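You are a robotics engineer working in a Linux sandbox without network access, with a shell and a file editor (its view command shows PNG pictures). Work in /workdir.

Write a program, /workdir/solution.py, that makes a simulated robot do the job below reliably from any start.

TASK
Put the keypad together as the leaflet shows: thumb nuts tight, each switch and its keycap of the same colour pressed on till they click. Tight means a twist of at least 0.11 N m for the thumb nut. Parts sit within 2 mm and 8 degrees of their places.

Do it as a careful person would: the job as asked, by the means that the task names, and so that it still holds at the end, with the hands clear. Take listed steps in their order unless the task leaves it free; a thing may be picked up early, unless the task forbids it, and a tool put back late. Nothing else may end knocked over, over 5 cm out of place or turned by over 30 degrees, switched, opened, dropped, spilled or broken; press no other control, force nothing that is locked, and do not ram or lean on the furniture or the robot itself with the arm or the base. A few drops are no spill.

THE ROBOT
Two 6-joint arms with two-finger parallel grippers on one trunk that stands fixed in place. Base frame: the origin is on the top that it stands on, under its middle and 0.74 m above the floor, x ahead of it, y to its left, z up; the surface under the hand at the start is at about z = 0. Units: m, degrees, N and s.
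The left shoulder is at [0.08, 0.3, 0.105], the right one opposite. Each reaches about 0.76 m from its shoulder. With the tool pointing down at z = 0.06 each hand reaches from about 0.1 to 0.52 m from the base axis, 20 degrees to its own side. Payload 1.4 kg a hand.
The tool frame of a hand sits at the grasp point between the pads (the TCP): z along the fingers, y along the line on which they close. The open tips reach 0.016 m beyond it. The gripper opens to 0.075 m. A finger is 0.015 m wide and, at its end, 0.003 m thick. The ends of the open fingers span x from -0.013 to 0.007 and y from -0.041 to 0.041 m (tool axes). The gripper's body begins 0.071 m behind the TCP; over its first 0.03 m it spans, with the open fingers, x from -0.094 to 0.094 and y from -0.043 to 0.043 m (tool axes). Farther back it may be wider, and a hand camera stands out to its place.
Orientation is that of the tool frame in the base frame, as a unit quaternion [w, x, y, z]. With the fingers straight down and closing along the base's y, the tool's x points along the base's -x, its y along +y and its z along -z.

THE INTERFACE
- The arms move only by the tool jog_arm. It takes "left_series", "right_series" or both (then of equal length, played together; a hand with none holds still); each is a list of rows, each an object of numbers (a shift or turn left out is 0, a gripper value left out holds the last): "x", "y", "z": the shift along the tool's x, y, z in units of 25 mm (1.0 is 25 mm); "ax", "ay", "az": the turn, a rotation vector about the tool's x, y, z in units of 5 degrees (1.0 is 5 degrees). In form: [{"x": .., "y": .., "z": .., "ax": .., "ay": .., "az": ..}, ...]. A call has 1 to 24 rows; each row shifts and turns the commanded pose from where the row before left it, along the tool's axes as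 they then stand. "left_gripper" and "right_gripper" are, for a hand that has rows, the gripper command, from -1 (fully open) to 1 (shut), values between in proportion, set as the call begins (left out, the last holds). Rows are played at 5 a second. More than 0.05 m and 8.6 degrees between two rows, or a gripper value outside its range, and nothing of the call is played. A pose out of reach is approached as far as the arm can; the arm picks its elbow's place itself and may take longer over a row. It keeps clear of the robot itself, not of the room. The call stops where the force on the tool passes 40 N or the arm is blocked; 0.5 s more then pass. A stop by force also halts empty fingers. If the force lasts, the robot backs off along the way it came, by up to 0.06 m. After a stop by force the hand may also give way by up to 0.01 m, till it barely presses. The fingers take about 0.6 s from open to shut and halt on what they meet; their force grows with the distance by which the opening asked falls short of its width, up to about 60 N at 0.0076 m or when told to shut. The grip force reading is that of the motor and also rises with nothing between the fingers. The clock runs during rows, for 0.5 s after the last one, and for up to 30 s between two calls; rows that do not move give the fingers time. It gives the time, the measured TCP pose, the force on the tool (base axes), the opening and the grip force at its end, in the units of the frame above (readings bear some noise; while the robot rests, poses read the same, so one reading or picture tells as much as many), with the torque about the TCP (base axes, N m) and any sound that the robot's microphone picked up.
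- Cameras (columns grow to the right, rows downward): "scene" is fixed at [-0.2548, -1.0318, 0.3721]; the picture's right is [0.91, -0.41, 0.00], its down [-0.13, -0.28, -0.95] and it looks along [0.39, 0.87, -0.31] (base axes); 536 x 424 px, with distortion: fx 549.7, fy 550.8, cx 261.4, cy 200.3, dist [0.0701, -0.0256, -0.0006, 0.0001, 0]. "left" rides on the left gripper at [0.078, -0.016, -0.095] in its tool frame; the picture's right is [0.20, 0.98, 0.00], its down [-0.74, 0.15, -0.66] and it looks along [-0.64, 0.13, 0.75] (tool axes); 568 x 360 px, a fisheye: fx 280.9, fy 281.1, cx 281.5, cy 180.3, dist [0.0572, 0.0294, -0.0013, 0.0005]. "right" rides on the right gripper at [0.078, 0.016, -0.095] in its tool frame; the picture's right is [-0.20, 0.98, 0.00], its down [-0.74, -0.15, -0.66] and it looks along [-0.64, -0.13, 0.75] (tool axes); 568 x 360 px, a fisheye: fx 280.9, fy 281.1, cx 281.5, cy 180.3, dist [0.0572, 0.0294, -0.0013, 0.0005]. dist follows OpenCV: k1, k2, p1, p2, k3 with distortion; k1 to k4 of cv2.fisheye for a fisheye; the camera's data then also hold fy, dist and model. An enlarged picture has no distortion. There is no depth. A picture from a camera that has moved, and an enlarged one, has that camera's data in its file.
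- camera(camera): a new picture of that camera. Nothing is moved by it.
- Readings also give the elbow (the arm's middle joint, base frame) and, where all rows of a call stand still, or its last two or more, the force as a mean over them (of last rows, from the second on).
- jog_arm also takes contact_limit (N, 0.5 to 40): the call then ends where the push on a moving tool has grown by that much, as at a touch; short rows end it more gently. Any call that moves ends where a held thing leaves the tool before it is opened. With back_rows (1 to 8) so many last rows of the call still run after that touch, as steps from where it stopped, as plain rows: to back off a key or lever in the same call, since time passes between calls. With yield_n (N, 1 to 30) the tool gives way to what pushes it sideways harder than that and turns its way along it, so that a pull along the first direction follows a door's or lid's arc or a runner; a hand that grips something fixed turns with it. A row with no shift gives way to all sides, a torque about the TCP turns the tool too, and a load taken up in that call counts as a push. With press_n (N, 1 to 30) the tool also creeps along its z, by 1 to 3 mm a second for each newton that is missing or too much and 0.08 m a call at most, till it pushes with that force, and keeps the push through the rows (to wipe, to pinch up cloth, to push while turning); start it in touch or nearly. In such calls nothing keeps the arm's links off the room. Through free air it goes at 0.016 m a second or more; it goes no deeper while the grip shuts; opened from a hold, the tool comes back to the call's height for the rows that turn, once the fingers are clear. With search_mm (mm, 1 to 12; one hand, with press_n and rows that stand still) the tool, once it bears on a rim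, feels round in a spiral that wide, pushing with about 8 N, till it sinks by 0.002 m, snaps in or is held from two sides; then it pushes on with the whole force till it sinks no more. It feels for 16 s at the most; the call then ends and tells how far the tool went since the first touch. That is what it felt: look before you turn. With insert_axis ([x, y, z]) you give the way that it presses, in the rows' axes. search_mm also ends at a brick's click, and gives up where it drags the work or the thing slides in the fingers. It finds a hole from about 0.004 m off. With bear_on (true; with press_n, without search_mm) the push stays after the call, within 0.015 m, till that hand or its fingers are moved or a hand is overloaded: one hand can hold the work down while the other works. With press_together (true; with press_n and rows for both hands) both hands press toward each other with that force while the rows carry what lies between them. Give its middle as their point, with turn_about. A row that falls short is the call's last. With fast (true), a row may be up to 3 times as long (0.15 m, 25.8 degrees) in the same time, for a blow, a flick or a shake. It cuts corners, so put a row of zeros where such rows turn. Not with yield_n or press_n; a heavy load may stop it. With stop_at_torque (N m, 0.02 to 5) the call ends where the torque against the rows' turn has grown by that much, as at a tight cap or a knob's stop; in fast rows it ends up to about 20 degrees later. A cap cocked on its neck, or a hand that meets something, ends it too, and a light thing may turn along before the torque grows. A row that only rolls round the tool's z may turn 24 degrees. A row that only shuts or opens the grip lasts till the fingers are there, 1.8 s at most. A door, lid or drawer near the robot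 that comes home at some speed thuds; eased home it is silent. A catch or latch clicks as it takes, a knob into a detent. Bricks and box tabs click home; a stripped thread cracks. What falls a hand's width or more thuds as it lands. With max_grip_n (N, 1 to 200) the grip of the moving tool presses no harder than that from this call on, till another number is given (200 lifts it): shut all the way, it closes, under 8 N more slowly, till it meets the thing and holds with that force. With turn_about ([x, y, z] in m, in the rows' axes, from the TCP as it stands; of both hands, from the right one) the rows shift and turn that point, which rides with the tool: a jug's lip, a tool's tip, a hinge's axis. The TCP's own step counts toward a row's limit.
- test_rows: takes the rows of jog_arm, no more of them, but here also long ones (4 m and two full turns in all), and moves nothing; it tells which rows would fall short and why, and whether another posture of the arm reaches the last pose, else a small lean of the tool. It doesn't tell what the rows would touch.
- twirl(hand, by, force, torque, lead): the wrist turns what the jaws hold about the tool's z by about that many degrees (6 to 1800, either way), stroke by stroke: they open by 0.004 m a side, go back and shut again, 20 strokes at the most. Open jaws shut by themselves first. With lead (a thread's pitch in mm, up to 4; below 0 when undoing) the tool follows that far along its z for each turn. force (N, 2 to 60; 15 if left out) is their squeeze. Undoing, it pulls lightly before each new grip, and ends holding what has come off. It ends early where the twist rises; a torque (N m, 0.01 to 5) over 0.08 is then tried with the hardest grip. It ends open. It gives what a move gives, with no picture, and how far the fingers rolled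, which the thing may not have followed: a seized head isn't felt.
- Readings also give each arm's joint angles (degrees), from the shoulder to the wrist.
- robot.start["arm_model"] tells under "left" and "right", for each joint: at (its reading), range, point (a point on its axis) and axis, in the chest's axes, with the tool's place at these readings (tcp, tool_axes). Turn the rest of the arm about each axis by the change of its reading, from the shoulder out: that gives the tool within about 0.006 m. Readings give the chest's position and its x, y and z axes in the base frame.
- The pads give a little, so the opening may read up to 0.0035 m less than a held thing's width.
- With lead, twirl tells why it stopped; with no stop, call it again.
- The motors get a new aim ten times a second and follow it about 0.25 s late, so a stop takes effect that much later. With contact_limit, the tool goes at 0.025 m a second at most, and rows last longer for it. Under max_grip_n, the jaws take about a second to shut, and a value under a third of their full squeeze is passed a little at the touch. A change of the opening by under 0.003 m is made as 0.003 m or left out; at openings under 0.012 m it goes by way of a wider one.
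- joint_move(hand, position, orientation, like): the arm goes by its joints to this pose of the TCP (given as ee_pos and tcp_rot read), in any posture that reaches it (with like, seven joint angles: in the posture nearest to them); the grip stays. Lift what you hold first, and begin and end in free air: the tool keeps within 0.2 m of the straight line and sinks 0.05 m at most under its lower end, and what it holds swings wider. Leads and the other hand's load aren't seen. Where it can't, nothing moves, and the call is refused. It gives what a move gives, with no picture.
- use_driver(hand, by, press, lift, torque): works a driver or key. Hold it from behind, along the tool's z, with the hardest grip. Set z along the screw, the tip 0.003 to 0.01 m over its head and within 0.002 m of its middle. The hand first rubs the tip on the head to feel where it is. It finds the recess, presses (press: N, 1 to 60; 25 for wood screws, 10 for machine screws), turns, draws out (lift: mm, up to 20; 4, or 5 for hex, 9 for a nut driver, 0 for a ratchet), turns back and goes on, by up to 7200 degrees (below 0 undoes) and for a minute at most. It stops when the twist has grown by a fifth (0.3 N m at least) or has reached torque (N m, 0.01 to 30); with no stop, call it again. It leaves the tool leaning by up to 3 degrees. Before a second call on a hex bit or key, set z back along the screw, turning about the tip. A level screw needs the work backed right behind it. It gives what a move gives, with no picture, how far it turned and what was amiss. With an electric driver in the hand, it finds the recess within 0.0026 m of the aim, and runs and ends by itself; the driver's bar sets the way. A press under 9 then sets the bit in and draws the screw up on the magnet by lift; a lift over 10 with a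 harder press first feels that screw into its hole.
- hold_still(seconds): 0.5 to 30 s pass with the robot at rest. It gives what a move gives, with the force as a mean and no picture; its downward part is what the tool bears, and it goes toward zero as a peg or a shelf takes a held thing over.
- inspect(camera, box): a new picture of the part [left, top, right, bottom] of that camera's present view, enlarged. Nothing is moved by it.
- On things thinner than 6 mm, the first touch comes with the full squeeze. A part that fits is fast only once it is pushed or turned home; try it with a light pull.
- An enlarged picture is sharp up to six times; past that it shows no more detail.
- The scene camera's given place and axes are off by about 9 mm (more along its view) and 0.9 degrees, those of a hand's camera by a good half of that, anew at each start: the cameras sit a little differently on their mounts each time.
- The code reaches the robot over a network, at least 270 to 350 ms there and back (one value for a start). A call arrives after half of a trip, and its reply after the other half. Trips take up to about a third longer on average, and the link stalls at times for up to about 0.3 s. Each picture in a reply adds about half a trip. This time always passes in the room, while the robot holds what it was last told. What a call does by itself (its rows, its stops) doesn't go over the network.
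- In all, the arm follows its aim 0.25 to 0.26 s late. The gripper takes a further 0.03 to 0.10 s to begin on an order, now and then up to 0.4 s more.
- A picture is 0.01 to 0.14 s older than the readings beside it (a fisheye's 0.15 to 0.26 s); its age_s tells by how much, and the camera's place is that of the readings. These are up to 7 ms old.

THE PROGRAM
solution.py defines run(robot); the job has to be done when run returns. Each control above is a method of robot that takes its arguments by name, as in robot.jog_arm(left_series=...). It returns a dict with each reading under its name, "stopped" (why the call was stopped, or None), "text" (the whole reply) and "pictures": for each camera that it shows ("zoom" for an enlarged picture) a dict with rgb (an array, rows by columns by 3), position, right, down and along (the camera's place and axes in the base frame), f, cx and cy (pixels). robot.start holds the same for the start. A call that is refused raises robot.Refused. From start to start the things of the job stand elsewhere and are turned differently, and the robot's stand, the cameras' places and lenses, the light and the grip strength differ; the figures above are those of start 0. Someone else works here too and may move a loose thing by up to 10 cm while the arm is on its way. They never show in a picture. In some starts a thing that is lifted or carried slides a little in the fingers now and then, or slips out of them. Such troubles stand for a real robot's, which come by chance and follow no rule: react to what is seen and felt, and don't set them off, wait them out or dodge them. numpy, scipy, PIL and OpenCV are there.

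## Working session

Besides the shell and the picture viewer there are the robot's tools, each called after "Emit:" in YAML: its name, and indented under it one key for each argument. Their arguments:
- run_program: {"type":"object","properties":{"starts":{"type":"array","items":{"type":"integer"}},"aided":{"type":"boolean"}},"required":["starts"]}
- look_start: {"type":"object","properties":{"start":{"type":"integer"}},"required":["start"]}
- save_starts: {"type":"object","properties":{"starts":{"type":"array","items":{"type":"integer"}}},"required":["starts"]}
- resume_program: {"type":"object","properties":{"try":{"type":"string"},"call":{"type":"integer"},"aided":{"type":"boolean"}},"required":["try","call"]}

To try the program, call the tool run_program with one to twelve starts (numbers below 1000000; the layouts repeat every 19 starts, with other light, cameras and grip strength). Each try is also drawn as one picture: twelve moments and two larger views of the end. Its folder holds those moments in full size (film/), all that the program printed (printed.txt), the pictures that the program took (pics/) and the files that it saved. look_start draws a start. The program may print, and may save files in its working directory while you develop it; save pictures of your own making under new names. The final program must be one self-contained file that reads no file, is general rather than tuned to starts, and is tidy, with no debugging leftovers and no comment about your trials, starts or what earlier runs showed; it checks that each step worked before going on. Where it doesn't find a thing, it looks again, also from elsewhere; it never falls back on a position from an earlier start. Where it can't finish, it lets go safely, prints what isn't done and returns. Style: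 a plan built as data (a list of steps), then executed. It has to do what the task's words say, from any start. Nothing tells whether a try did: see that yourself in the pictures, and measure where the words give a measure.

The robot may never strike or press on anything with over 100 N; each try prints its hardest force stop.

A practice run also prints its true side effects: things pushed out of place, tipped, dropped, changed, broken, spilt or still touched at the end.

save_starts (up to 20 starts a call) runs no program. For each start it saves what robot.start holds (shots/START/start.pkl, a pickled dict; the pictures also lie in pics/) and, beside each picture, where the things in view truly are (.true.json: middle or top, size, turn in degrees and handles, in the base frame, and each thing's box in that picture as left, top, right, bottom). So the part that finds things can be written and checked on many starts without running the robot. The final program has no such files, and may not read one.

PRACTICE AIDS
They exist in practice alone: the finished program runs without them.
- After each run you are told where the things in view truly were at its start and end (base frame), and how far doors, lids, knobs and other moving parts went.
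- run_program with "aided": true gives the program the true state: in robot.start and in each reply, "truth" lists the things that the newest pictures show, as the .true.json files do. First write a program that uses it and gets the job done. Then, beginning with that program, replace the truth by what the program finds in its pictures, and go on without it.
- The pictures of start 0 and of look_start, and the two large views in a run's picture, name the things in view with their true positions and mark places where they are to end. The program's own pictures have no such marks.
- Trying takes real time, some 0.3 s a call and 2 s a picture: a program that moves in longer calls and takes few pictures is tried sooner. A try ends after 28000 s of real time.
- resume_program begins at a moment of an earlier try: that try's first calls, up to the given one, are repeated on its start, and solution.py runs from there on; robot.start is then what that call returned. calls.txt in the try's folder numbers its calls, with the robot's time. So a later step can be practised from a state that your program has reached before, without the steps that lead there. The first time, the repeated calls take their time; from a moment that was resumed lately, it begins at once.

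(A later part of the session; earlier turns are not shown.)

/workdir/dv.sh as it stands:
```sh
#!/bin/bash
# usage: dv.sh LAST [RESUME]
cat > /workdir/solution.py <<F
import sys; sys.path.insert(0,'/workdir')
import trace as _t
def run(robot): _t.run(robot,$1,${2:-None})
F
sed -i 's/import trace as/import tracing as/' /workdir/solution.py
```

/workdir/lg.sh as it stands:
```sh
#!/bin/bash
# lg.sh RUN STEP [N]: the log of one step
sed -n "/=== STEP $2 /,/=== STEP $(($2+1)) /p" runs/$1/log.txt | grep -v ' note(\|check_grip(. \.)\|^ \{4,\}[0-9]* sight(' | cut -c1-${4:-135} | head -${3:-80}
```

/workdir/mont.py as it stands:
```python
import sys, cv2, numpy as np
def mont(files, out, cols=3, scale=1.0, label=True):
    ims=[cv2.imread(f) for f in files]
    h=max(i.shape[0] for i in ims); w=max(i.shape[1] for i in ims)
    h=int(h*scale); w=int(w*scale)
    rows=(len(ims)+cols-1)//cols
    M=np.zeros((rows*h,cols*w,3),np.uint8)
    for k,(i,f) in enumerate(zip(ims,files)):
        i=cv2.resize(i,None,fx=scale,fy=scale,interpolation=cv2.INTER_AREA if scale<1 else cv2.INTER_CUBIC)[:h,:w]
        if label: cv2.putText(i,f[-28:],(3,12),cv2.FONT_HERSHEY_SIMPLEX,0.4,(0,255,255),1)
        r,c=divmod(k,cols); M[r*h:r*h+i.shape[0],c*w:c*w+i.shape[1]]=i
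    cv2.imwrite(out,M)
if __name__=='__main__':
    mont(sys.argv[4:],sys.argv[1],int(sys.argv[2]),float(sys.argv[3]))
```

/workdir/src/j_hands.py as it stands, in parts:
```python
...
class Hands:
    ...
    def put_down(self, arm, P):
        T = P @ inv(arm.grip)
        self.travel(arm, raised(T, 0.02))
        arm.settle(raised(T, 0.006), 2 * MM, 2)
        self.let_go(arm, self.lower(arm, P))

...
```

View /workdir/v/a.png

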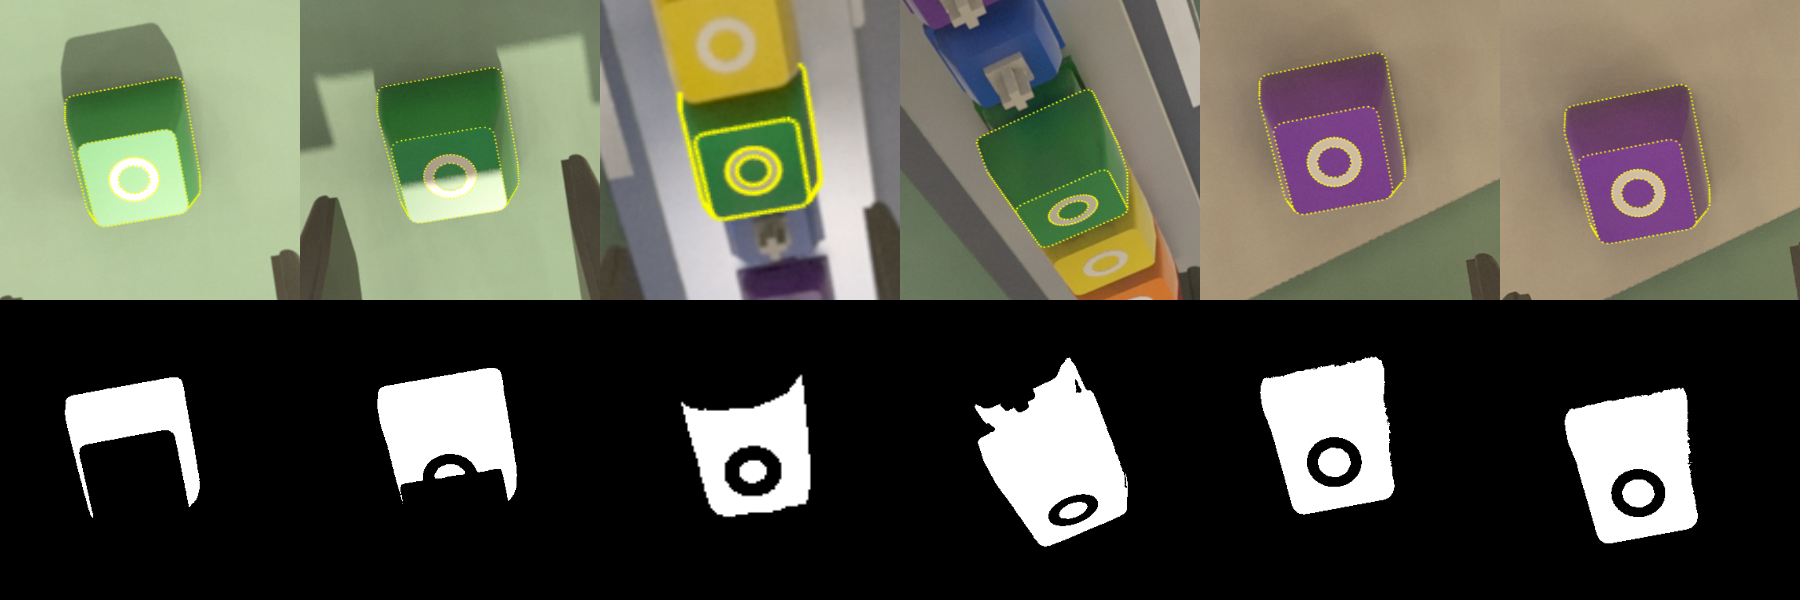

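```bash
cd /workdir; ./dv.sh 17; cat > sm.sh <<'E'
#!/bin/bash
# sm.sh RUNPREFIX: troubles per start
for d in $(ls -d runs/$1_start* | sort -t t -k3 -n); do echo "## $d: $(grep UNDONE $d/log.txt) taps $(grep -c ' tap(' $d/log.txt) relays $(grep -c ' put_down(' $d/log.txt) $(grep -c Traceback $d/log.txt | sed 's/^0$//;s/^[1-9].*/CRASH/')"; grep PRINT $d/log.txt | cut -c7-150 | uniq -c | head -${2:-8}; done
E
chmod +x sm.sh
```

```text
(no output)
```

Emit:
run_program:
  starts: [0,1,2,3,4,5,6,7,8,9,10,11]

```text
start 0: the program ran to its end; ended at 1741 s after 1255 calls; force stops 0; side effects: none; picture: runs/038_start0/film.png
truly, at the start (base frame, m): keypad case middle [0.333, -0.187, 0.015], turned -72.0 degrees; circuit board middle [0.352, 0.06, 0.013], turned -90.0 degrees; switch plate middle [0.334, -0.424, 0.016], turned -90.0 degrees; thumb nut middle [0.151, 0.158, 0.012], turned -114.0 degrees; thumb nut middle [0.402, -0.426, 0.006], turned -81.0 degrees; red switch middle [0.107, 0.104, 0.008], turned -6.0 degrees; orange switch middle [0.205, -0.154, 0.008], turned 74.0 degrees; yellow switch middle [0.323, 0.15, 0.014], turned 28.0 degrees; green switch middle [0.307, -0.037, 0.014], turned 131.0 degrees; blue switch middle [0.038, -0.102, 0.008], turned -143.0 degrees; purple switch middle [0.437, 0.056, 0.008], turned 127.0 degrees; red keycap middle [0.286, -0.471, 0.012], turned 30.0 degrees; orange keycap middle [0.226, -0.254, 0.006], turned -160.0 degrees; yellow keycap middle [0.143, -0.448, 0.012], turned 45.0 degrees; green keycap middle [0.088, -0.445, 0.006], turned -156.0 degrees; blue keycap middle [0.245, -0.206, 0.006], turned 35.0 degrees
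truly, at the end (base frame, m): keypad case middle [0.333, -0.187, 0.015], turned -73.0 degrees; circuit board middle [0.335, -0.186, 0.014], turned -73.0 degrees; switch plate middle [0.333, -0.187, 0.02], turned 107.0 degrees; thumb nut middle [0.358, -0.269, 0.028], turned -19.0 degrees; thumb nut middle [0.309, -0.105, 0.028], turned 46.0 degrees; red switch middle [0.32, -0.141, 0.025], turned 107.0 degrees; orange switch middle [0.325, -0.16, 0.025], turned 107.0 degrees; yellow switch middle [0.33, -0.178, 0.025], turned 107.0 degrees; green switch middle [0.336, -0.196, 0.025], turned 16.0 degrees; blue switch middle [0.341, -0.214, 0.025], turned 106.0 degrees; purple switch middle [0.347, -0.233, 0.025], turned 17.0 degrees; red keycap middle [0.32, -0.141, 0.035], turned -163.0 degrees; orange keycap middle [0.325, -0.16, 0.035], turned 17.0 degrees; yellow keycap middle [0.33, -0.178, 0.035], turned -73.0 degrees; green keycap middle [0.336, -0.196, 0.035], turned -74.0 degrees; blue keycap middle [0.341, -0.214, 0.035], turned -74.0 degrees
click the blue switch: the blue switch doesn't go onto its seat
undone 0

start 1: the program ran to its end; ended at 1742 s after 1868 calls; force stops 1, the hardest at 51 N; side effects: none; picture: runs/038_start1/film.png
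truly, at the start (base frame, m): keypad case middle [0.253, -0.077, 0.015], turned 178.0 degrees; circuit board middle [0.477, 0.181, 0.013], turned -89.0 degrees; switch plate middle [0.462, -0.333, 0.016], turned -92.0 degrees; thumb nut middle [0.235, 0.183, 0.006], turned 101.0 degrees; thumb nut middle [0.177, -0.198, 0.006], turned 1.0 degrees; red switch middle [0.296, -0.013, 0.008], turned -106.0 degrees; orange switch middle [0.281, 0.143, 0.014], turned 180.0 degrees; yellow switch middle [0.224, -0.167, 0.008], turned 175.0 degrees; green switch middle [0.589, 0.195, 0.008], turned 84.0 degrees; blue switch middle [0.414, 0.215, 0.014], turned 127.0 degrees; purple switch middle [0.417, -0.055, 0.008], turned -10.0 degrees; red keycap middle [0.178, -0.495, 0.006], turned 164.0 degrees; orange keycap middle [0.4, -0.155, 0.006], turned -2.0 degrees; yellow keycap middle [0.302, -0.395, 0.012], turned 136.0 degrees; green keycap middle [0.497, -0.039, 0.006], turned -108.0 degrees; blue keycap middle [0.28, -0.179, 0.006], turned -104.0 degrees
truly, at the end (base frame, m): keypad case middle [0.253, -0.079, 0.015], turned 178.0 degrees; circuit board middle [0.253, -0.081, 0.014], turned 178.0 degrees; switch plate middle [0.253, -0.079, 0.02], turned -2.0 degrees; thumb nut middle [0.167, -0.076, 0.028], turned 125.0 degrees; thumb nut middle [0.339, -0.081, 0.028], turned 123.0 degrees; red switch middle [0.3, -0.08, 0.025], turned 178.0 degrees; orange switch middle [0.281, -0.079, 0.025], turned 89.0 degrees; yellow switch middle [0.262, -0.079, 0.025], turned 178.0 degrees; green switch middle [0.589, 0.195, 0.008], turned 84.0 degrees; blue switch middle [0.414, 0.215, 0.014], turned 127.0 degrees; purple switch middle [0.417, -0.055, 0.008], turned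 -10.0 degrees; red keycap middle [0.178, -0.495, 0.006], turned 164.0 degrees; orange keycap middle [0.4, -0.155, 0.006], turned -2.0 degrees; yellow keycap middle [0.302, -0.395, 0.012], turned 136.0 degrees; green keycap middle [0.497, -0.039, 0.006], turned -108.0 degrees; blue keycap middle [0.28, -0.179, 0.006], turned -104.0 degrees
tighten the brass nut: the fingers didn't close on the nut
tighten the brass nut: it doesn't lie on its seat
tighten the brass nut: the right arm was stopped in row 1 (right hand): the force on the tool passed its limit at 51 N (the readings are from after the stop); the commanded pose is now the measured one
tighten the brass nut: the brass nut isn't where it was
tighten the brass nut: the brass nut isn't where it was
click the green switch: the green switch isn't where it was
click the green switch: the green switch isn't where it was
click the green switch: the green switch isn't where it was
click the green switch: the green switch isn't where it was
click the green switch: the green switch isn't where it was
click the green switch: the green switch isn't where it was
click the green switch: the green switch isn't where it was
click the green switch: the green switch isn't where it was
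undone 9

start 2: the program ran to its end; ended at 870 s after 537 calls; force stops 0; side effects: none; picture: runs/038_start2/film.png
truly, at the start (base frame, m): keypad case middle [0.3, 0.07, 0.015], turned -90.0 degrees; circuit board middle [0.397, 0.344, 0.013], turned -95.0 degrees; switch plate middle [0.347, -0.177, 0.016], turned -92.0 degrees; thumb nut middle [0.249, 0.201, 0.006], turned -30.0 degrees; thumb nut middle [0.364, -0.013, 0.006], turned -152.0 degrees; orange switch middle [0.449, 0.172, 0.008], turned -173.0 degrees; yellow switch middle [0.159, 0.279, 0.006], turned -13.0 degrees; green switch middle [0.39, 0.436, 0.014], turned -4.0 degrees; blue switch middle [0.29, 0.214, 0.008], turned -134.0 degrees; purple switch middle [0.107, 0.112, 0.008], turned -5.0 degrees; red keycap middle [0.432, -0.024, 0.006], turned 157.0 degrees; orange keycap middle [0.338, -0.312, 0.006], turned 57.0 degrees; yellow keycap middle [0.244, 0.037, 0.006], turned -173.0 degrees; green keycap middle [0.202, -0.254, 0.012], turned -58.0 degrees; blue keycap middle [0.132, -0.122, 0.01], turned 120.0 degrees; purple keycap middle [0.166, -0.017, 0.006], turned 84.0 degrees
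truly, at the end (base frame, m): keypad case middle [0.301, 0.07, 0.015], turned -91.0 degrees; circuit board middle [0.304, 0.07, 0.014], turned -91.0 degrees; switch plate middle [0.302, 0.07, 0.02], turned -91.0 degrees; thumb nut middle [0.302, 0.156, 0.028], turned 30.0 degrees; thumb nut middle [0.3, -0.016, 0.028], turned -20.0 degrees; red switch middle [0.119, 0.365, 0.008], turned -171.0 degrees; orange switch middle [0.449, 0.172, 0.008], turned -173.0 degrees; yellow switch middle [0.159, 0.279, 0.006], turned -13.0 degrees; green switch middle [0.39, 0.436, 0.014], turned -4.0 degrees; blue switch middle [0.29, 0.214, 0.008], turned -134.0 degrees; purple switch middle [0.107, 0.112, 0.008], turned -5.0 degrees; red keycap middle [0.432, -0.024, 0.006], turned 157.0 degrees; orange keycap middle [0.338, -0.312, 0.006], turned 57.0 degrees; yellow keycap middle [0.244, 0.037, 0.006], turned -173.0 degrees; green keycap middle [0.202, -0.254, 0.012], turned -58.0 degrees; blue keycap middle [0.132, -0.122, 0.01], turned 120.0 degrees
click the red switch: there is no way to take it
click the red switch: there is no way to take it
click the red switch: there is no way to take it
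click the red switch: there is no way to take it
click the red switch: there is no way to take it
click the red switch: there is no way to take it
click the red switch: there is no way to take it
click the red switch: there is no way to take it
undone 12

start 3: the program ran to its end; ended at 1912 s after 1774 calls; force stops 0; side effects: none; picture: runs/038_start3/film.png
truly, at the start (base frame, m): keypad case middle [0.224, 0.152, 0.015], turned 2.0 degrees; circuit board middle [0.452, 0.31, 0.013], turned -90.0 degrees; switch plate middle [0.368, -0.113, 0.016], turned -87.0 degrees; thumb nut middle [0.161, 0.231, 0.006], turned -65.0 degrees; thumb nut middle [0.444, -0.067, 0.006], turned -119.0 degrees; red switch middle [0.298, 0.39, 0.014], turned -79.0 degrees; orange switch middle [0.421, 0.128, 0.008], turned 145.0 degrees; yellow switch middle [0.404, 0.407, 0.014], turned 119.0 degrees; green switch middle [0.176, 0.357, 0.008], turned -74.0 degrees; blue switch middle [0.51, 0.318, 0.008], turned 161.0 degrees; purple switch middle [0.416, 0.215, 0.014], turned -164.0 degrees; red keycap middle [0.149, -0.021, 0.009], turned -14.0 degrees; orange keycap middle [0.472, 0.069, 0.006], turned -140.0 degrees; yellow keycap middle [0.314, -0.073, 0.012], turned 25.0 degrees; green keycap middle [0.415, 0.17, 0.006], turned 125.0 degrees; blue keycap middle [0.297, -0.25, 0.006], turned 110.0 degrees
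truly, at the end (base frame, m): keypad case middle [0.223, 0.154, 0.015], turned 1.0 degrees; circuit board middle [0.224, 0.156, 0.014], turned 0.0 degrees; switch plate middle [0.224, 0.154, 0.02], turned 1.0 degrees; thumb nut middle [0.309, 0.154, 0.028], turned -85.0 degrees; thumb nut middle [0.137, 0.153, 0.028], turned 1.0 degrees; red switch middle [0.176, 0.153, 0.025], turned -90.0 degrees; yellow switch middle [0.214, 0.154, 0.025], turned 90.0 degrees; green switch middle [0.233, 0.154, 0.025], turned -179.0 degrees; red keycap middle [0.176, 0.153, 0.035], turned 1.0 degrees; orange keycap middle [0.195, 0.153, 0.035], turned 1.0 degrees; yellow keycap middle [0.214, 0.154, 0.035], turned -180.0 degrees; green keycap middle [0.233, 0.154, 0.035], turned -179.0 degrees; blue keycap middle [0.252, 0.154, 0.035], turned -89.0 degrees; purple keycap middle [0.271, 0.154, 0.035], turned -179.0 degrees; cell middle [0.37, -0.49, 0.015], turned -90.0 degrees; switch board middle [0.365, 0.31, 0.007], turned -90.0 degrees
click the blue keycap: a pose is out of the left arm's reach
click the blue keycap: the blue keycap isn't where it was
click the blue keycap: the blue keycap isn't where it was
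click the blue keycap: the blue keycap isn't where it was
undone 0

start 4: the program ran to its end; ended at 1720 s after 1312 calls; force stops 0; side effects: none; picture: runs/038_start4/film.png
truly, at the start (base frame, m): keypad case middle [0.426, 0.211, 0.015], turned 78.0 degrees; circuit board middle [0.472, 0.452, 0.013], turned -87.0 degrees; switch plate middle [0.443, -0.019, 0.016], turned -92.0 degrees; thumb nut middle [0.181, 0.2, 0.006], turned -67.0 degrees; thumb nut middle [0.146, 0.146, 0.006], turned 122.0 degrees; red switch middle [0.393, 0.494, 0.014], turned 145.0 degrees; yellow switch middle [0.41, 0.539, 0.014], turned -4.0 degrees; blue switch middle [0.306, 0.593, 0.008], turned -9.0 degrees; purple switch middle [0.406, 0.331, 0.006], turned -78.0 degrees; red keycap middle [0.059, 0.059, 0.006], turned 50.0 degrees; orange keycap middle [0.259, 0.154, 0.006], turned 146.0 degrees; yellow keycap middle [0.57, -0.033, 0.006], turned 125.0 degrees; green keycap middle [0.353, 0.071, 0.012], turned 49.0 degrees; blue keycap middle [0.519, -0.099, 0.006], turned 164.0 degrees; purple keycap middle [0.182, 0.279, 0.006], turned 1.0 degrees; cell middle [0.37, -0.34, 0.015], turned -90.0 degrees
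truly, at the end (base frame, m): keypad case middle [0.425, 0.211, 0.015], turned 77.0 degrees; circuit board middle [0.423, 0.212, 0.014], turned 77.0 degrees; switch plate middle [0.424, 0.211, 0.02], turned -103.0 degrees; thumb nut middle [0.443, 0.295, 0.028], turned 2.0 degrees; thumb nut middle [0.406, 0.127, 0.028], turned -167.0 degrees; red switch middle [0.414, 0.165, 0.025], turned -13.0 degrees; orange switch middle [0.419, 0.183, 0.025], turned -13.0 degrees; yellow switch middle [0.423, 0.202, 0.025], turned 167.0 degrees; green switch middle [0.427, 0.22, 0.025], turned -13.0 degrees; blue switch middle [0.431, 0.239, 0.025], turned -12.0 degrees; purple switch middle [0.338, 0.227, 0.006], turned -31.0 degrees; red keycap middle [0.059, 0.059, 0.006], turned 50.0 degrees; orange keycap middle [0.259, 0.154, 0.006], turned 146.0 degrees; yellow keycap middle [0.57, -0.033, 0.006], turned 125.0 degrees; green keycap middle [0.353, 0.071, 0.012], turned 49.0 degrees; blue keycap middle [0.519, -0.099, 0.006], turned 164.0 degrees
lay the board: the left arm was stopped in row 3 (left hand): the held thing left the tool; the commanded pose is now the measured one
click the purple switch: the purple switch can't be made out in the fingers
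click the purple switch: the purple switch can't be made out in the fingers
click the purple switch: the purple switch can't be made out in the fingers
click the purple switch: the purple switch isn't where it was
click the purple switch: the purple switch can't be made out in the fingers
click the purple switch: the purple switch isn't where it was
click the purple switch: the purple switch isn't where it was
click the purple switch: the purple switch can't be made out in the fingers
undone 7

start 5: the program ran to its end; ended at 1620 s after 1217 calls; force stops 0; side effects: none; picture: runs/038_start5/film.png
truly, at the start (base frame, m): keypad case middle [0.356, 0.216, 0.015], turned -95.0 degrees; circuit board middle [0.452, 0.46, 0.013], turned -90.0 degrees; switch plate middle [0.45, -0.02, 0.016], turned -90.0 degrees; thumb nut middle [0.504, 0.455, 0.006], turned -40.0 degrees; thumb nut middle [0.356, -0.132, 0.008], turned 0.0 degrees; red switch middle [0.297, 0.394, 0.014], turned -88.0 degrees; orange switch middle [0.457, 0.191, 0.008], turned 150.0 degrees; yellow switch middle [0.295, 0.29, 0.008], turned 16.0 degrees; green switch middle [0.207, 0.423, 0.008], turned 121.0 degrees; blue switch middle [0.467, 0.368, 0.014], turned 136.0 degrees; purple switch middle [0.394, 0.477, 0.014], turned -153.0 degrees; red keycap middle [0.499, -0.012, 0.009], turned -63.0 degrees; orange keycap middle [0.309, -0.113, 0.012], turned -152.0 degrees; yellow keycap middle [0.57, -0.036, 0.006], turned -6.0 degrees; green keycap middle [0.276, 0.247, 0.006], turned -173.0 degrees; blue keycap middle [0.223, -0.148, 0.006], turned -15.0 degrees
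truly, at the end (base frame, m): keypad case middle [0.357, 0.216, 0.015], turned -96.0 degrees; circuit board middle [0.36, 0.216, 0.014], turned -96.0 degrees; switch plate middle [0.358, 0.216, 0.02], turned -96.0 degrees; thumb nut middle [0.366, 0.301, 0.028], turned -85.0 degrees; thumb nut middle [0.349, 0.13, 0.028], turned 29.0 degrees; red switch middle [0.362, 0.263, 0.025], turned -6.0 degrees; yellow switch middle [0.358, 0.225, 0.025], turned 84.0 degrees; green switch middle [0.357, 0.206, 0.025], turned -96.0 degrees; purple switch middle [0.353, 0.168, 0.025], turned 84.0 degrees; red keycap middle [0.362, 0.263, 0.035], turned 84.0 degrees; orange keycap middle [0.36, 0.244, 0.035], turned -6.0 degrees; yellow keycap middle [0.358, 0.225, 0.035], turned -95.0 degrees; green keycap middle [0.357, 0.206, 0.035], turned 85.0 degrees; blue keycap middle [0.355, 0.187, 0.035], turned -5.0 degrees; purple keycap middle [0.353, 0.168, 0.035], turned -95.0 degrees; cell middle [0.37, -0.34, 0.015], turned -90.0 degrees
tighten the brass nut: the brass nut isn't where it was
click the yellow keycap: the yellow keycap isn't where it was
undone 0

start 6: the program ran to its end; ended at 1509 s after 1065 calls; force stops 0; side effects: none; picture: runs/038_start6/film.png
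truly, at the start (base frame, m): keypad case middle [0.356, 0.242, 0.015], turned -92.0 degrees; circuit board middle [0.461, 0.477, 0.013], turned -87.0 degrees; switch plate middle [0.453, -0.06, 0.016], turned -97.0 degrees; thumb nut middle [0.466, 0.573, 0.012], turned 65.0 degrees; thumb nut middle [0.278, -0.087, 0.012], turned -143.0 degrees; red switch middle [0.285, 0.158, 0.008], turned 102.0 degrees; orange switch middle [0.4, 0.56, 0.014], turned 29.0 degrees; yellow switch middle [0.266, 0.269, 0.008], turned 75.0 degrees; green switch middle [0.229, 0.552, 0.008], turned 178.0 degrees; blue switch middle [0.302, 0.377, 0.014], turned -161.0 degrees; purple switch middle [0.398, 0.434, 0.014], turned 49.0 degrees; red keycap middle [0.162, -0.013, 0.006], turned -34.0 degrees; orange keycap middle [0.211, 0.114, 0.006], turned -177.0 degrees; yellow keycap middle [0.308, 0.056, 0.012], turned -124.0 degrees; green keycap middle [0.35, -0.101, 0.012], turned 90.0 degrees; blue keycap middle [0.323, 0.098, 0.006], turned -114.0 degrees
truly, at the end (base frame, m): keypad case middle [0.355, 0.242, 0.015], turned -92.0 degrees; circuit board middle [0.357, 0.242, 0.014], turned -92.0 degrees; switch plate middle [0.355, 0.243, 0.02], turned -92.0 degrees; thumb nut middle [0.352, 0.156, 0.028], turned -172.0 degrees; thumb nut middle [0.358, 0.328, 0.028], turned 104.0 degrees; red switch middle [0.357, 0.29, 0.025], turned 178.0 degrees; orange switch middle [0.356, 0.271, 0.025], turned 178.0 degrees; yellow switch middle [0.355, 0.252, 0.025], turned 178.0 degrees; green switch middle [0.355, 0.233, 0.025], turned -3.0 degrees; purple switch middle [0.353, 0.195, 0.025], turned -92.0 degrees; red keycap middle [0.357, 0.29, 0.035], turned 88.0 degrees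; orange keycap middle [0.356, 0.271, 0.035], turned -2.0 degrees; yellow keycap middle [0.355, 0.252, 0.035], turned 87.0 degrees; green keycap middle [0.355, 0.233, 0.035], turned 88.0 degrees; blue keycap middle [0.354, 0.214, 0.035], turned 178.0 degrees; purple keycap middle [0.353, 0.195, 0.035], turned 178.0 degrees
lay the plate: the left arm was stopped in row 3 (left hand): the held thing left the tool; the commanded pose is now the measured one
undone 0

start 7: the program ran to its end; ended at 1549 s after 1028 calls; force stops 0; side effects: none; picture: runs/038_start7/film.png
truly, at the start (base frame, m): keypad case middle [0.36, -0.175, 0.015], turned -85.0 degrees; circuit board middle [0.43, 0.06, 0.013], turned -86.0 degrees; switch plate middle [0.444, -0.431, 0.016], turned -91.0 degrees; thumb nut middle [0.267, -0.129, 0.006], turned -152.0 degrees; thumb nut middle [0.291, -0.476, 0.012], turned 125.0 degrees; red switch middle [0.427, -0.183, 0.008], turned -129.0 degrees; orange switch middle [0.138, 0.191, 0.008], turned -38.0 degrees; yellow switch middle [0.199, -0.205, 0.008], turned -147.0 degrees; green switch middle [0.295, -0.294, 0.008], turned -118.0 degrees; blue switch middle [0.532, 0.093, 0.008], turned 137.0 degrees; purple switch middle [0.469, -0.097, 0.008], turned 142.0 degrees; red keycap middle [0.162, -0.344, 0.006], turned -13.0 degrees; orange keycap middle [0.174, -0.577, 0.006], turned -93.0 degrees; yellow keycap middle [0.39, -0.347, 0.012], turned -102.0 degrees; green keycap middle [0.258, -0.196, 0.006], turned 101.0 degrees; blue keycap middle [0.473, -0.17, 0.006], turned 89.0 degrees
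truly, at the end (base frame, m): keypad case middle [0.358, -0.175, 0.015], turned -87.0 degrees; circuit board middle [0.36, -0.175, 0.014], turned -87.0 degrees; switch plate middle [0.358, -0.175, 0.02], turned 93.0 degrees; thumb nut middle [0.363, -0.261, 0.028], turned -103.0 degrees; thumb nut middle [0.353, -0.089, 0.028], turned -106.0 degrees; red switch middle [0.355, -0.128, 0.025], turned -87.0 degrees; orange switch middle [0.356, -0.147, 0.025], turned -87.0 degrees; yellow switch middle [0.358, -0.166, 0.025], turned -177.0 degrees; green switch middle [0.359, -0.185, 0.025], turned 4.0 degrees; blue switch middle [0.36, -0.204, 0.025], turned -177.0 degrees; purple switch middle [0.361, -0.223, 0.025], turned -86.0 degrees; red keycap middle [0.355, -0.128, 0.035], turned -176.0 degrees; orange keycap middle [0.356, -0.147, 0.035], turned 94.0 degrees; yellow keycap middle [0.358, -0.166, 0.035], turned 4.0 degrees; green keycap middle [0.359, -0.185, 0.035], turned 3.0 degrees; blue keycap middle [0.36, -0.204, 0.035], turned 94.0 degrees
click the orange switch: the orange switch isn't where it was
click the purple keycap: the purple keycap isn't where it was
undone 0

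start 8: the program ran to its end; ended at 2177 s after 1586 calls; force stops 0; side effects: none; picture: runs/038_start8/film.png
truly, at the start (base frame, m): keypad case middle [0.395, -0.024, 0.015], turned -17.0 degrees; circuit board middle [0.462, 0.166, 0.013], turned -85.0 degrees; switch plate middle [0.45, -0.32, 0.016], turned -90.0 degrees; thumb nut middle [0.301, 0.263, 0.008], turned -175.0 degrees; thumb nut middle [0.341, -0.427, 0.007], turned -157.0 degrees; orange switch middle [0.36, -0.188, 0.008], turned 55.0 degrees; yellow switch middle [0.388, -0.131, 0.008], turned 71.0 degrees; green switch middle [0.171, -0.08, 0.008], turned -116.0 degrees; blue switch middle [0.303, 0.127, 0.014], turned -15.0 degrees; purple switch middle [0.276, 0.213, 0.014], turned 20.0 degrees; red keycap middle [0.501, -0.121, 0.006], turned 88.0 degrees; orange keycap middle [0.25, -0.026, 0.006], turned 4.0 degrees; yellow keycap middle [0.318, -0.128, 0.006], turned -37.0 degrees; green keycap middle [0.397, -0.376, 0.012], turned 95.0 degrees; blue keycap middle [0.497, -0.344, 0.009], turned -101.0 degrees; purple keycap middle [0.231, -0.167, 0.006], turned -37.0 degrees
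truly, at the end (base frame, m): keypad case middle [0.342, -0.043, 0.02], turned -27.0 degrees; circuit board middle [0.343, -0.041, 0.019], turned -27.0 degrees; switch plate middle [0.343, -0.044, 0.025], turned -27.0 degrees; thumb nut middle [0.42, -0.082, 0.028], turned -110.0 degrees; thumb nut middle [0.266, -0.005, 0.038], turned 52.0 degrees; red switch middle [0.3, -0.022, 0.033], turned -117.0 degrees; orange switch middle [0.317, -0.031, 0.032], turned 153.0 degrees; yellow switch middle [0.334, -0.039, 0.031], turned -116.0 degrees; green switch middle [0.351, -0.048, 0.03], turned 153.0 degrees; blue switch middle [0.368, -0.057, 0.029], turned -117.0 degrees; purple switch middle [0.385, -0.065, 0.028], turned -117.0 degrees; red keycap middle [0.301, -0.023, 0.043], turned -27.0 degrees; orange keycap middle [0.257, -0.008, 0.006], turned -3.0 degrees; yellow keycap middle [0.318, -0.128, 0.006], turned -37.0 degrees; green keycap middle [0.397, -0.376, 0.012], turned 95.0 degrees; blue keycap middle [0.497, -0.344, 0.009], turned -101.0 degrees
click the orange keycap: there is no way to take it
click the orange keycap: the orange keycap isn't to be found
click the orange keycap: there is no way to take it
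click the orange keycap: there is no way to take it
click the orange keycap: there is no way to take it
click the orange keycap: there is no way to take it
click the orange keycap: there is no way to take it
click the orange keycap: there is no way to take it
undone 5

start 9: the program ran to its end; ended at 908 s after 586 calls; force stops 0; side effects: none; picture: runs/038_start9/film.png
truly, at the start (base frame, m): keypad case middle [0.372, -0.084, 0.015], turned -10.0 degrees; circuit board middle [0.447, 0.159, 0.013], turned -84.0 degrees; switch plate middle [0.45, -0.32, 0.016], turned -90.0 degrees; thumb nut middle [0.249, -0.007, 0.006], turned -155.0 degrees; thumb nut middle [0.196, -0.377, 0.006], turned 85.0 degrees; orange switch middle [0.459, 0.072, 0.014], turned 153.0 degrees; yellow switch middle [0.227, 0.286, 0.008], turned -101.0 degrees; green switch middle [0.186, -0.128, 0.008], turned -96.0 degrees; blue switch middle [0.336, -0.013, 0.008], turned -8.0 degrees; purple switch middle [0.258, -0.18, 0.008], turned -175.0 degrees; red keycap middle [0.153, -0.183, 0.006], turned -52.0 degrees; orange keycap middle [0.488, -0.18, 0.006], turned -31.0 degrees; yellow keycap middle [0.205, -0.196, 0.006], turned -180.0 degrees; green keycap middle [0.226, -0.108, 0.006], turned -51.0 degrees; blue keycap middle [0.334, -0.379, 0.012], turned -112.0 degrees; purple keycap middle [0.532, -0.33, 0.006], turned 21.0 degrees
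truly, at the end (base frame, m): keypad case middle [0.374, -0.082, 0.015], turned -10.0 degrees; circuit board middle [0.374, -0.081, 0.014], turned -10.0 degrees; switch plate middle [0.374, -0.082, 0.02], turned -10.0 degrees; thumb nut middle [0.289, -0.067, 0.028], turned -78.0 degrees; thumb nut middle [0.459, -0.097, 0.028], turned 136.0 degrees; red switch middle [0.609, 0.169, 0.008], turned 171.0 degrees; orange switch middle [0.459, 0.072, 0.014], turned 153.0 degrees; yellow switch middle [0.227, 0.286, 0.008], turned -101.0 degrees; green switch middle [0.186, -0.128, 0.008], turned -96.0 degrees; blue switch middle [0.336, -0.013, 0.008], turned -8.0 degrees; purple switch middle [0.258, -0.18, 0.008], turned -175.0 degrees; red keycap middle [0.153, -0.183, 0.006], turned -52.0 degrees; orange keycap middle [0.488, -0.18, 0.006], turned -31.0 degrees; yellow keycap middle [0.205, -0.196, 0.006], turned -180.0 degrees; green keycap middle [0.226, -0.108, 0.006], turned -51.0 degrees; blue keycap middle [0.334, -0.379, 0.012], turned -112.0 degrees
click the red switch: there is no way to take it
click the red switch: there is no way to take it
click the red switch: there is no way to take it
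click the red switch: there is no way to take it
click the red switch: there is no way to take it
click the red switch: there is no way to take it
click the red switch: there is no way to take it
click the red switch: there is no way to take it
undone 12

start 10: the program ran to its end; ended at 30 s after 29 calls; force stops 0; side effects: none; picture: runs/038_start10/film.png
truly, at the start (base frame, m): keypad case middle [0.308, 0.071, 0.015], turned -87.0 degrees; circuit board middle [0.407, 0.321, 0.013], turned -94.0 degrees; switch plate middle [0.413, -0.165, 0.016], turned -94.0 degrees; thumb nut middle [0.244, 0.368, 0.012], turned 132.0 degrees; thumb nut middle [0.318, -0.318, 0.006], turned -11.0 degrees; red switch middle [0.412, 0.199, 0.006], turned 167.0 degrees; orange switch middle [0.114, 0.178, 0.008], turned -1.0 degrees; yellow switch middle [0.211, 0.139, 0.008], turned 28.0 degrees; green switch middle [0.274, 0.288, 0.014], turned 34.0 degrees; blue switch middle [0.323, 0.211, 0.008], turned 111.0 degrees; purple switch middle [0.142, 0.365, 0.008], turned -19.0 degrees; red keycap middle [0.039, -0.155, 0.006], turned -94.0 degrees; orange keycap middle [0.262, -0.111, 0.012], turned 152.0 degrees; yellow keycap middle [0.166, -0.132, 0.006], turned 154.0 degrees; green keycap middle [0.256, -0.299, 0.006], turned 79.0 degrees; blue keycap middle [0.22, 0.058, 0.006], turned 3.0 degrees
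truly, at the end (base frame, m): keypad case middle [0.308, 0.071, 0.015], turned -87.0 degrees; circuit board middle [0.407, 0.321, 0.013], turned -94.0 degrees; switch plate middle [0.413, -0.165, 0.016], turned -94.0 degrees; thumb nut middle [0.244, 0.368, 0.012], turned 132.0 degrees; thumb nut middle [0.318, -0.318, 0.006], turned -11.0 degrees; red switch middle [0.412, 0.199, 0.006], turned 167.0 degrees; orange switch middle [0.114, 0.178, 0.008], turned -1.0 degrees; yellow switch middle [0.211, 0.139, 0.008], turned 28.0 degrees; green switch middle [0.274, 0.288, 0.014], turned 34.0 degrees; blue switch middle [0.323, 0.211, 0.008], turned 111.0 degrees; purple switch middle [0.142, 0.365, 0.008], turned -19.0 degrees; red keycap middle [0.039, -0.155, 0.006], turned -94.0 degrees; orange keycap middle [0.262, -0.111, 0.012], turned 152.0 degrees; yellow keycap middle [0.166, -0.132, 0.006], turned 154.0 degrees; green keycap middle [0.256, -0.299, 0.006], turned 79.0 degrees; blue keycap middle [0.22, 0.058, 0.006], turned 3.0 degrees
       ~~~~~~~~~~~~^^^^^^^^^^^^^^^^^^^^^
  File "/workdir/src/e_arm.py", line 215, in drawn_in
    return np.r_[q[0], self.joints(self.station(0, radius, 0.13), 0)[1:5], roll]
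                       ~~~~~~~~~~~~~~~~~~~~~~~~~~~~~~~~~~~~~~~~~~~~~^^^^^
TypeError: 'NoneType' object is not subscriptable

start 11: the program ran to its end; ended at 2373 s after 1539 calls; force stops 0; side effects: none; picture: runs/038_start11/film.png
truly, at the start (base frame, m): keypad case middle [0.384, 0.19, 0.015], turned -179.0 degrees; circuit board middle [0.431, 0.368, 0.013], turned -88.0 degrees; switch plate middle [0.452, -0.144, 0.016], turned -86.0 degrees; thumb nut middle [0.244, 0.452, 0.012], turned 146.0 degrees; thumb nut middle [0.292, -0.103, 0.012], turned 130.0 degrees; red switch middle [0.359, 0.304, 0.014], turned -71.0 degrees; orange switch middle [0.363, 0.458, 0.014], turned -88.0 degrees; yellow switch middle [0.458, 0.279, 0.014], turned 115.0 degrees; green switch middle [0.343, 0.125, 0.008], turned 110.0 degrees; blue switch middle [0.558, 0.289, 0.008], turned -120.0 degrees; purple switch middle [0.163, 0.343, 0.008], turned -177.0 degrees; red keycap middle [0.469, 0.088, 0.006], turned -162.0 degrees; orange keycap middle [0.15, 0.027, 0.006], turned -39.0 degrees; yellow keycap middle [0.375, -0.003, 0.006], turned 29.0 degrees; green keycap middle [0.193, -0.144, 0.006], turned 3.0 degrees; blue keycap middle [0.205, -0.082, 0.006], turned -160.0 degrees
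truly, at the end (base frame, m): keypad case middle [0.308, 0.101, 0.024], turned 165.0 degrees; circuit board middle [0.431, 0.368, 0.013], turned -88.0 degrees; switch plate middle [0.452, -0.144, 0.016], turned -86.0 degrees; thumb nut middle [0.244, 0.452, 0.012], turned 146.0 degrees; thumb nut middle [0.292, -0.103, 0.012], turned 130.0 degrees; red switch middle [0.359, 0.304, 0.014], turned -71.0 degrees; orange switch middle [0.363, 0.458, 0.014], turned -88.0 degrees; yellow switch middle [0.458, 0.279, 0.014], turned 115.0 degrees; green switch middle [0.326, 0.117, 0.006], turned 120.0 degrees; blue switch middle [0.558, 0.289, 0.008], turned -120.0 degrees; purple switch middle [0.163, 0.343, 0.008], turned -177.0 degrees; red keycap middle [0.469, 0.088, 0.006], turned -162.0 degrees; orange keycap middle [0.15, 0.027, 0.006], turned -39.0 degrees; yellow keycap middle [0.375, -0.003, 0.006], turned 29.0 degrees; green keycap middle [0.193, -0.144, 0.006], turned 3.0 degrees; blue keycap middle [0.205, -0.082, 0.006], turned -160.0 degrees
stand the case: the case isn't where it was
stand the case: the case isn't to be found
stand the case: the case isn't to be found
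stand the case: the case isn't to be found
stand the case: the case isn't to be found
stand the case: the case isn't to be found
stand the case: the case isn't to be found
stand the case: the case isn't to be found
undone 17
```

```bash
cd /workdir; grep -h UNDONE runs/038_start*/log.txt | tr '\n' ';'; echo; ./lg.sh 038_start10 0 60 150 | tail -42 | head -24; grep "note(" runs/038_start10/log.txt | cut -c1-100;  grep "scan\|^    = " runs/038_start10/log.txt
```

```text
UNDONE 0 call 1255 real 1990;UNDONE 9 call 1868 real 1624;    undone=list(itertools.dropwhile(job.do,job.plan[first:last])); job.withdraw(); log('UNDONE',len(undone),'call',D.n,'real %.0f'%(time.time()-T0)); builtins.print('undone',len(undone));UNDONE 17 call 1539 real 1564;UNDONE 12 call 537 real 920;UNDONE 0 call 1774 real 1995;UNDONE 7 call 1312 real 1665;UNDONE 0 call 1217 real 1737;UNDONE 0 call 1065 real 1655;UNDONE 0 call 1028 real 1649;UNDONE 5 call 1586 real 2031;UNDONE 12 call 586 real 978;
    29 rec hue 39 [ 318. -317.    9.] nut 0.95 <319 -318 -3 h-118 t1> tilt 1
    = (12, array([-6.2, -0.4, -0. ]))
Traceback (most recent call last):
  File "/workdir/tracing.py", line 114, in run
    undone=list(itertools.dropwhile(job.do,job.plan[first:last])); job.withdraw(); log('UNDONE',len(undone),'call',D.n,'real %.0f'%(time.time()-T0)); 
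  File "/workdir/tracing.py", line 105, in do
    r=_do(s,step)
  File "/workdir/src/k_job.py", line 40, in do
    getattr(self, step.action)(step)
    ~~~~~~~~~~~~~~~~~~~~~~~~~~^^^^^^
  File "/workdir/src/k_job.py", line 70, in stand
    self.hands.wake()
    ~~~~~~~~~~~~~~~^^
  File "/workdir/src/j_hands.py", line 64, in wake
    self.search(self.things, whole=True)
    ~~~~~~~~~~~^^^^^^^^^^^^^^^^^^^^^^^^^
  File "/workdir/tracing.py", line 38, in g
    try: r=f(*a,**k)
           ~^^^^^^^^
  File "/workdir/src/j_hands.py", line 97, in search
    self.travel(arm, T)
    ~~~~~~~~~~~^^^^^^^^
  File "/workdir/tracing.py", line 38, in g
    try: r=f(*a,**k)
```

```bash
cd /workdir; for s in 8 11; do ./lg.sh 038_start$s 0 400 170 | grep -v "open(\|travel(" | grep -A22 case_move | head -26; ./lg.sh 038_start$s 0 400 2000 | grep "^\[(" | cut -c1-900; done; python mont.py v/a.png 2 1 runs/038_start8/chart.png runs/038_start11/chart.png
```

```text
99 case_move([lay the board lay the plate tighten the brass nut tighten the brass nut]) -> [L g(0,-12,0) <333 -69 1 h-17 t0>]  
99 approach(L case g(0,-12,0))
  106 refit case 1.08 n746 d [ 2.2  0.2 -3.1  0.3 -0.4 -0.1]
106 pick(L case g(0,-12,0))
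  108 settle(L <389 -22 39 h163 t12> 0.0015 2) -> None [ 1.3  0.7  1.5 -0.   0.3  0.2] 
  109 refit case 1.05 n768 d [-0.2  0.4 -0.2  0.2  0.2  0.1]
  111 settle(L <392 -23 26 h163 t12> 0.0015 2) -> None [ 0.3  0.8  1.6 -0.2  0.2 -0.1] 
  112 refit case 1.04 n767 d [-0.   0.3  0.  -0.   0.   0.2]
  116 settle(L <393 -23 19 h163 t12>) -> None [-0.5  0.2  0.9  0.1 -0.2 -0. ] 
  117 shut(L 50) -> None F[2.4, -3.1, 1.3] w53.9 
  119 settle(L <394 -24 33 h163 t12> 0.003 3) -> None [ 2.4  1.   6.5 -0.5  1.   0. ] 
    120 refit case 1.03 n771 d [ 0.1 -0.1  0.4  0.  -0.1 -0.2]
  120 check_grip(L) -> None (array([ -1.1,   0.1,  18.9,  -0.3, 168.1,  -0.9]), np.float64(0.82)) 
120 put_down(L <333 -69 1 h-17 t0>)
  125 settle(L <332 -68 26 h163 t12> 0.002 2) -> None [-2.8 -1.4 -4.   0.5 -1.  -0.2] 
  129 lower(L <333 -69 1 h-17 t0>) -> 4.43 F[0.2, 1.6, -3.9] w53.9 
  132 settle(L <334 -71 65 h163 t13> 0.006 3) -> None [-0.8 -0.7  0.4  0.1 -0.2 -0. ] 
  133 refit case 0.97 n650 d [-1.8 -0.  -3.2  0.5  2.4 -0. ]
133 sight(L) -> . 0.97 
[('case', '<329 -65 4 h-17 t3>'), ('board', '<461 165 14 h-85 t0>'), ('plate', '<451 -322 13 h90 t1>'), ('brass nut', '<339 -426 4 h-163 t16>'), ('brass nut', '<301 258 1
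=== STEP 1 lay the board call 133 t 154 real 155
[('case', '<329 -65 4 h-17 t3>'), ('board', '<461 165 14 h-85 t0>'), ('plate', '<451 -322 13 h90 t1>'), ('brass nut', '<339 -426 4 h-163 t16>'), ('brass nut', '<301 258 12 h5 t90>'), ('red switch', '<168 102 3 h178 t1>'), ('orange switch', '<358 -191 3 h-35 t1>'), ('yellow switch', '<385 -134 3 h-19 t1>'), ('green switch', '<174 -88 3 h64 t0>'), ('blue switch', '<303 125 3 h-105 t1>'), ('purple switch', '<278 214 3 h20 t0>'), ('red keycap', '<497 -125 3 h-2 t1>'), ('orange keycap', '<252 -35 3 h4 t1>'), ('yellow keycap', '<316 -132 3 h53 t1>'), ('green keycap', '<398 -376 3 h5 t0>'), ('blue keycap', '<494 -346 7 h-13 t22>'), ('purple keycap', '<228 -161 3 h-127 t0>')]
97 case_move([lay the board lay the plate tighten the brass nut tighten the brass nut]) -> [L g(180,0,0) <310 114 -0 h168 t0>]  
97 approach(L case g(180,0,0))
  104 refit case 1.08 n579 d [ 0.2 -0.4 -0.7  0.   0.2 -0. ]
104 pick(L case g(180,0,0))
  106 settle(L <386 190 38 h-180 t0> 0.0015 2) -> None [ 0.2  0.2 -0.3  0.1  0.  -0.2] 
  107 refit case 1.07 n597 d [ 0.  -0.4  0.1  0.2 -0.1  0.1]
  109 settle(L <386 190 26 h-180 t0> 0.0015 2) -> None [ 0.8  0.6  1.   0.1  0.1 -0.1] 
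  110 refit case 1.06 n600 d [-0.3 -0.6  0.1  0.1  0.  -0. ]
  113 settle(L <386 191 19 h-180 t0>) -> None [ 0.6 -0.1  0.6 -0.   0.1 -0.1] 
  114 shut(L 50) -> None F[0.2, 0.6, 0.9] w53.8 
  116 settle(L <386 191 33 h-180 t0> 0.003 3) -> None [ 0.2  1.4  5.9 -0.4  0.7 -0.1] 
    117 refit case 1.05 n614 d [ 0.4 -0.   0.3 -0.  -0.  -0. ]
  117 check_grip(L) -> None (array([ -1. ,   0.1,  18.2, 179.7,   0.2,   0.7]), np.float64(0.84)) 
117 put_down(L <310 114 -0 h168 t0>)
  122 settle(L <311 114 24 h168 t1> 0.002 2) -> None [-1.2  0.1 -7.2  0.2 -0.7 -0.2] 
  125 lower(L <310 114 -0 h168 t0>) -> 5.7 F[-1.0, -0.1, 3.9] w53.8 
  128 settle(L <309 114 58 h168 t1> 0.006 3) -> None [ 1.3 -0.8  1.8 -0.   0.7  0.1] 
  129 refit case 0.59 n563 d [ 2.1 14.   5.8  0.2 -0.  -4.2]
  !! sight the case isn't where it was
PRINT stand the case: the case isn't where it was
132 settle(L <308 114 86 h168 t1> 0.006 3) -> None [-0.5  0.5  0.4  0.1 -0.1 -0.1] 
133 search([case])
  138 scan(L)
```

```bash
cd /workdir; grep "rec hue" runs/038_start11/log.txt | head -22 | cut -c1-110; ./lg.sh 038_start1 8 30 150; D=runs/038_start1/dbg; python mont.py v/a.png 3 0.9 runs/038_start9/chart.png runs/038_start1/chart.png runs/038_start2/chart.png $(ls $D/*green_switch.jpg | head -3)
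```

```text
    19 rec hue 7 [460.  87.   9.] keycap 1.07 <464 83 -1 h-73 t1> tilt 1
    20 rec hue 8 [357. 301.   9.] switch 1.09 <357 303 5 h-72 t1> tilt 1
    21 rec hue 47 [454. 274.   9.] switch 1.09 <456 275 5 h-67 t1> tilt 1
    22 rec hue 23 [363. 456.   9.] switch 1.08 <364 457 3 h1 t0> tilt 0
    23 rec hue 40 [245. 455.   9.] nut 0.93 <245 454 3 h6 t1> tilt 1
    24 rec hue 120 [335. 127.   9.] switch 1.08 <338 124 1 h-71 t1> tilt 1
    33 rec hue 7 [ 365. -481.    9.] switch 0.61 <370 -479 -3 h-152 t69> tilt 69
    34 rec hue 16 [ 357. -478.    9.] switch 0.61 <366 -471 6 h-158 t72> tilt 72
    35 rec hue 45 [385. -12.   9.] keycap 1.05 <388 -4 -2 h26 t1> tilt 1
    36 rec hue 36 [300. -99.   9.] nut 0.95 <300 -99 2 h-22 t1> tilt 1
    42 rec hue 23 [169.  22.   9.] keycap 1.05 <164 36 -4 h49 t1> tilt 1
    43 rec hue 119 [ 204. -146.    9.] keycap 1.06 <199 -139 -4 h91 t1> tilt 1
    44 rec hue 223 [218. -87.   9.] keycap 1.03 <214 -77 -3 h17 t1> tilt 1
    52 rec hue 221 [199. -70.   9.] keycap 1.03 <199 -85 -2 h-160 t1> tilt 1
    53 rec hue 222 [552. 299.   9.] switch 1.01 <559 296 0 h-119 t0> tilt 0
    54 rec hue 277 [292. 130.   9.] keycap 1.05 <293 121 -2 h-155 t0> tilt 0
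    55 rec hue 279 [167. 346.   9.] switch 0.96 <163 343 -1 h-176 t0> tilt 0
=== STEP 8 click the green switch call 1731 t 1578 real 1528
1731 choose(click the green switch [green switch]) -> [green switch L g(90,-36,0)]  
1731 approach(L green switch g(90,-36,0))
  1736 travel(L <552 201 63 h171 t36>) -> None  
  1737 open(L 0.028) -> None F[-2.0, 0.9, -0.3] w27.8 tw -0.03 
  1738 refit green switch 0.96 n377 d [-0.1  4.2 -3.2  0.2 -0.6  2.9]
1738 pick(L green switch g(90,-36,0))
  1740 settle(L <571 197 39 h174 t36> 0.0015 2) -> None [-0.2  0.1 -0.5  0.   0.   0.2] 
  1741 refit green switch 0.88 n197 d [  2.   -5.9  -0.5 -20.3   0.7   2.9]
  !! pick the green switch isn't where it was
PRINT click the green switch: the green switch isn't where it was
1743 open(L 0.0398) -> None F[-0.6, -0.6, 0.1] w39.7 tw -0.01 
1745 settle(L <573 197 71 h174 t37> 0.006 3) -> None [-1.2 -0.8 -0.4 -0.2  0.1  0.2] 
1746 choose(click the green switch [green switch]) -> [green switch L g(90,-60,0)]  
1746 approach(L green switch g(90,-60,0))
  1749 travel(L <552 194 51 h176 t39>) -> None  
  1750 open(L 0.028) -> None F[-0.7, 1.2, -0.4] w27.8 tw 0.00 
  1751 refit green switch 0.91 n405 d [-0.2  6.1  2.5 20.2 -0.4 -2.7]
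1751 choose(click the green switch [green switch]) -> [green switch L g(90,-36,0)]  
1751 approach(L green switch g(90,-36,0))
  1752 travel(L <557 197 59 h174 t36>) -> None  
  1753 open(L 0.028) -> None F[-0.8, -0.1, 0.4] w27.8 tw 0.05 
  1754 refit green switch 0.97 n417 d [-1.6 -0.2 -0.1 -0.  -0.2 -0.2]
1754 pick(L green switch g(90,-36,0))
  1756 settle(L <571 197 39 h174 t36> 0.0015 2) -> None [-2.1  0.7  0.4 -0.1 -0.2 -0.2] 
  1757 refit green switch 0.86 n169 d [  0.1  -5.7  -0.6 -20.2   0.6   3.4]
  !! pick the green switch isn't where it was
PRINT click the green switch: the green switch isn't where it was
1759 open(L 0.0398) -> None F[0.2, 0.1, 0.1] w39.7 tw 0.04 
1761 settle(L <573 197 70 h174 t36> 0.006 3) -> None [-1.5  0.3 -1.8  0.1 -0.3  0.1] 
```

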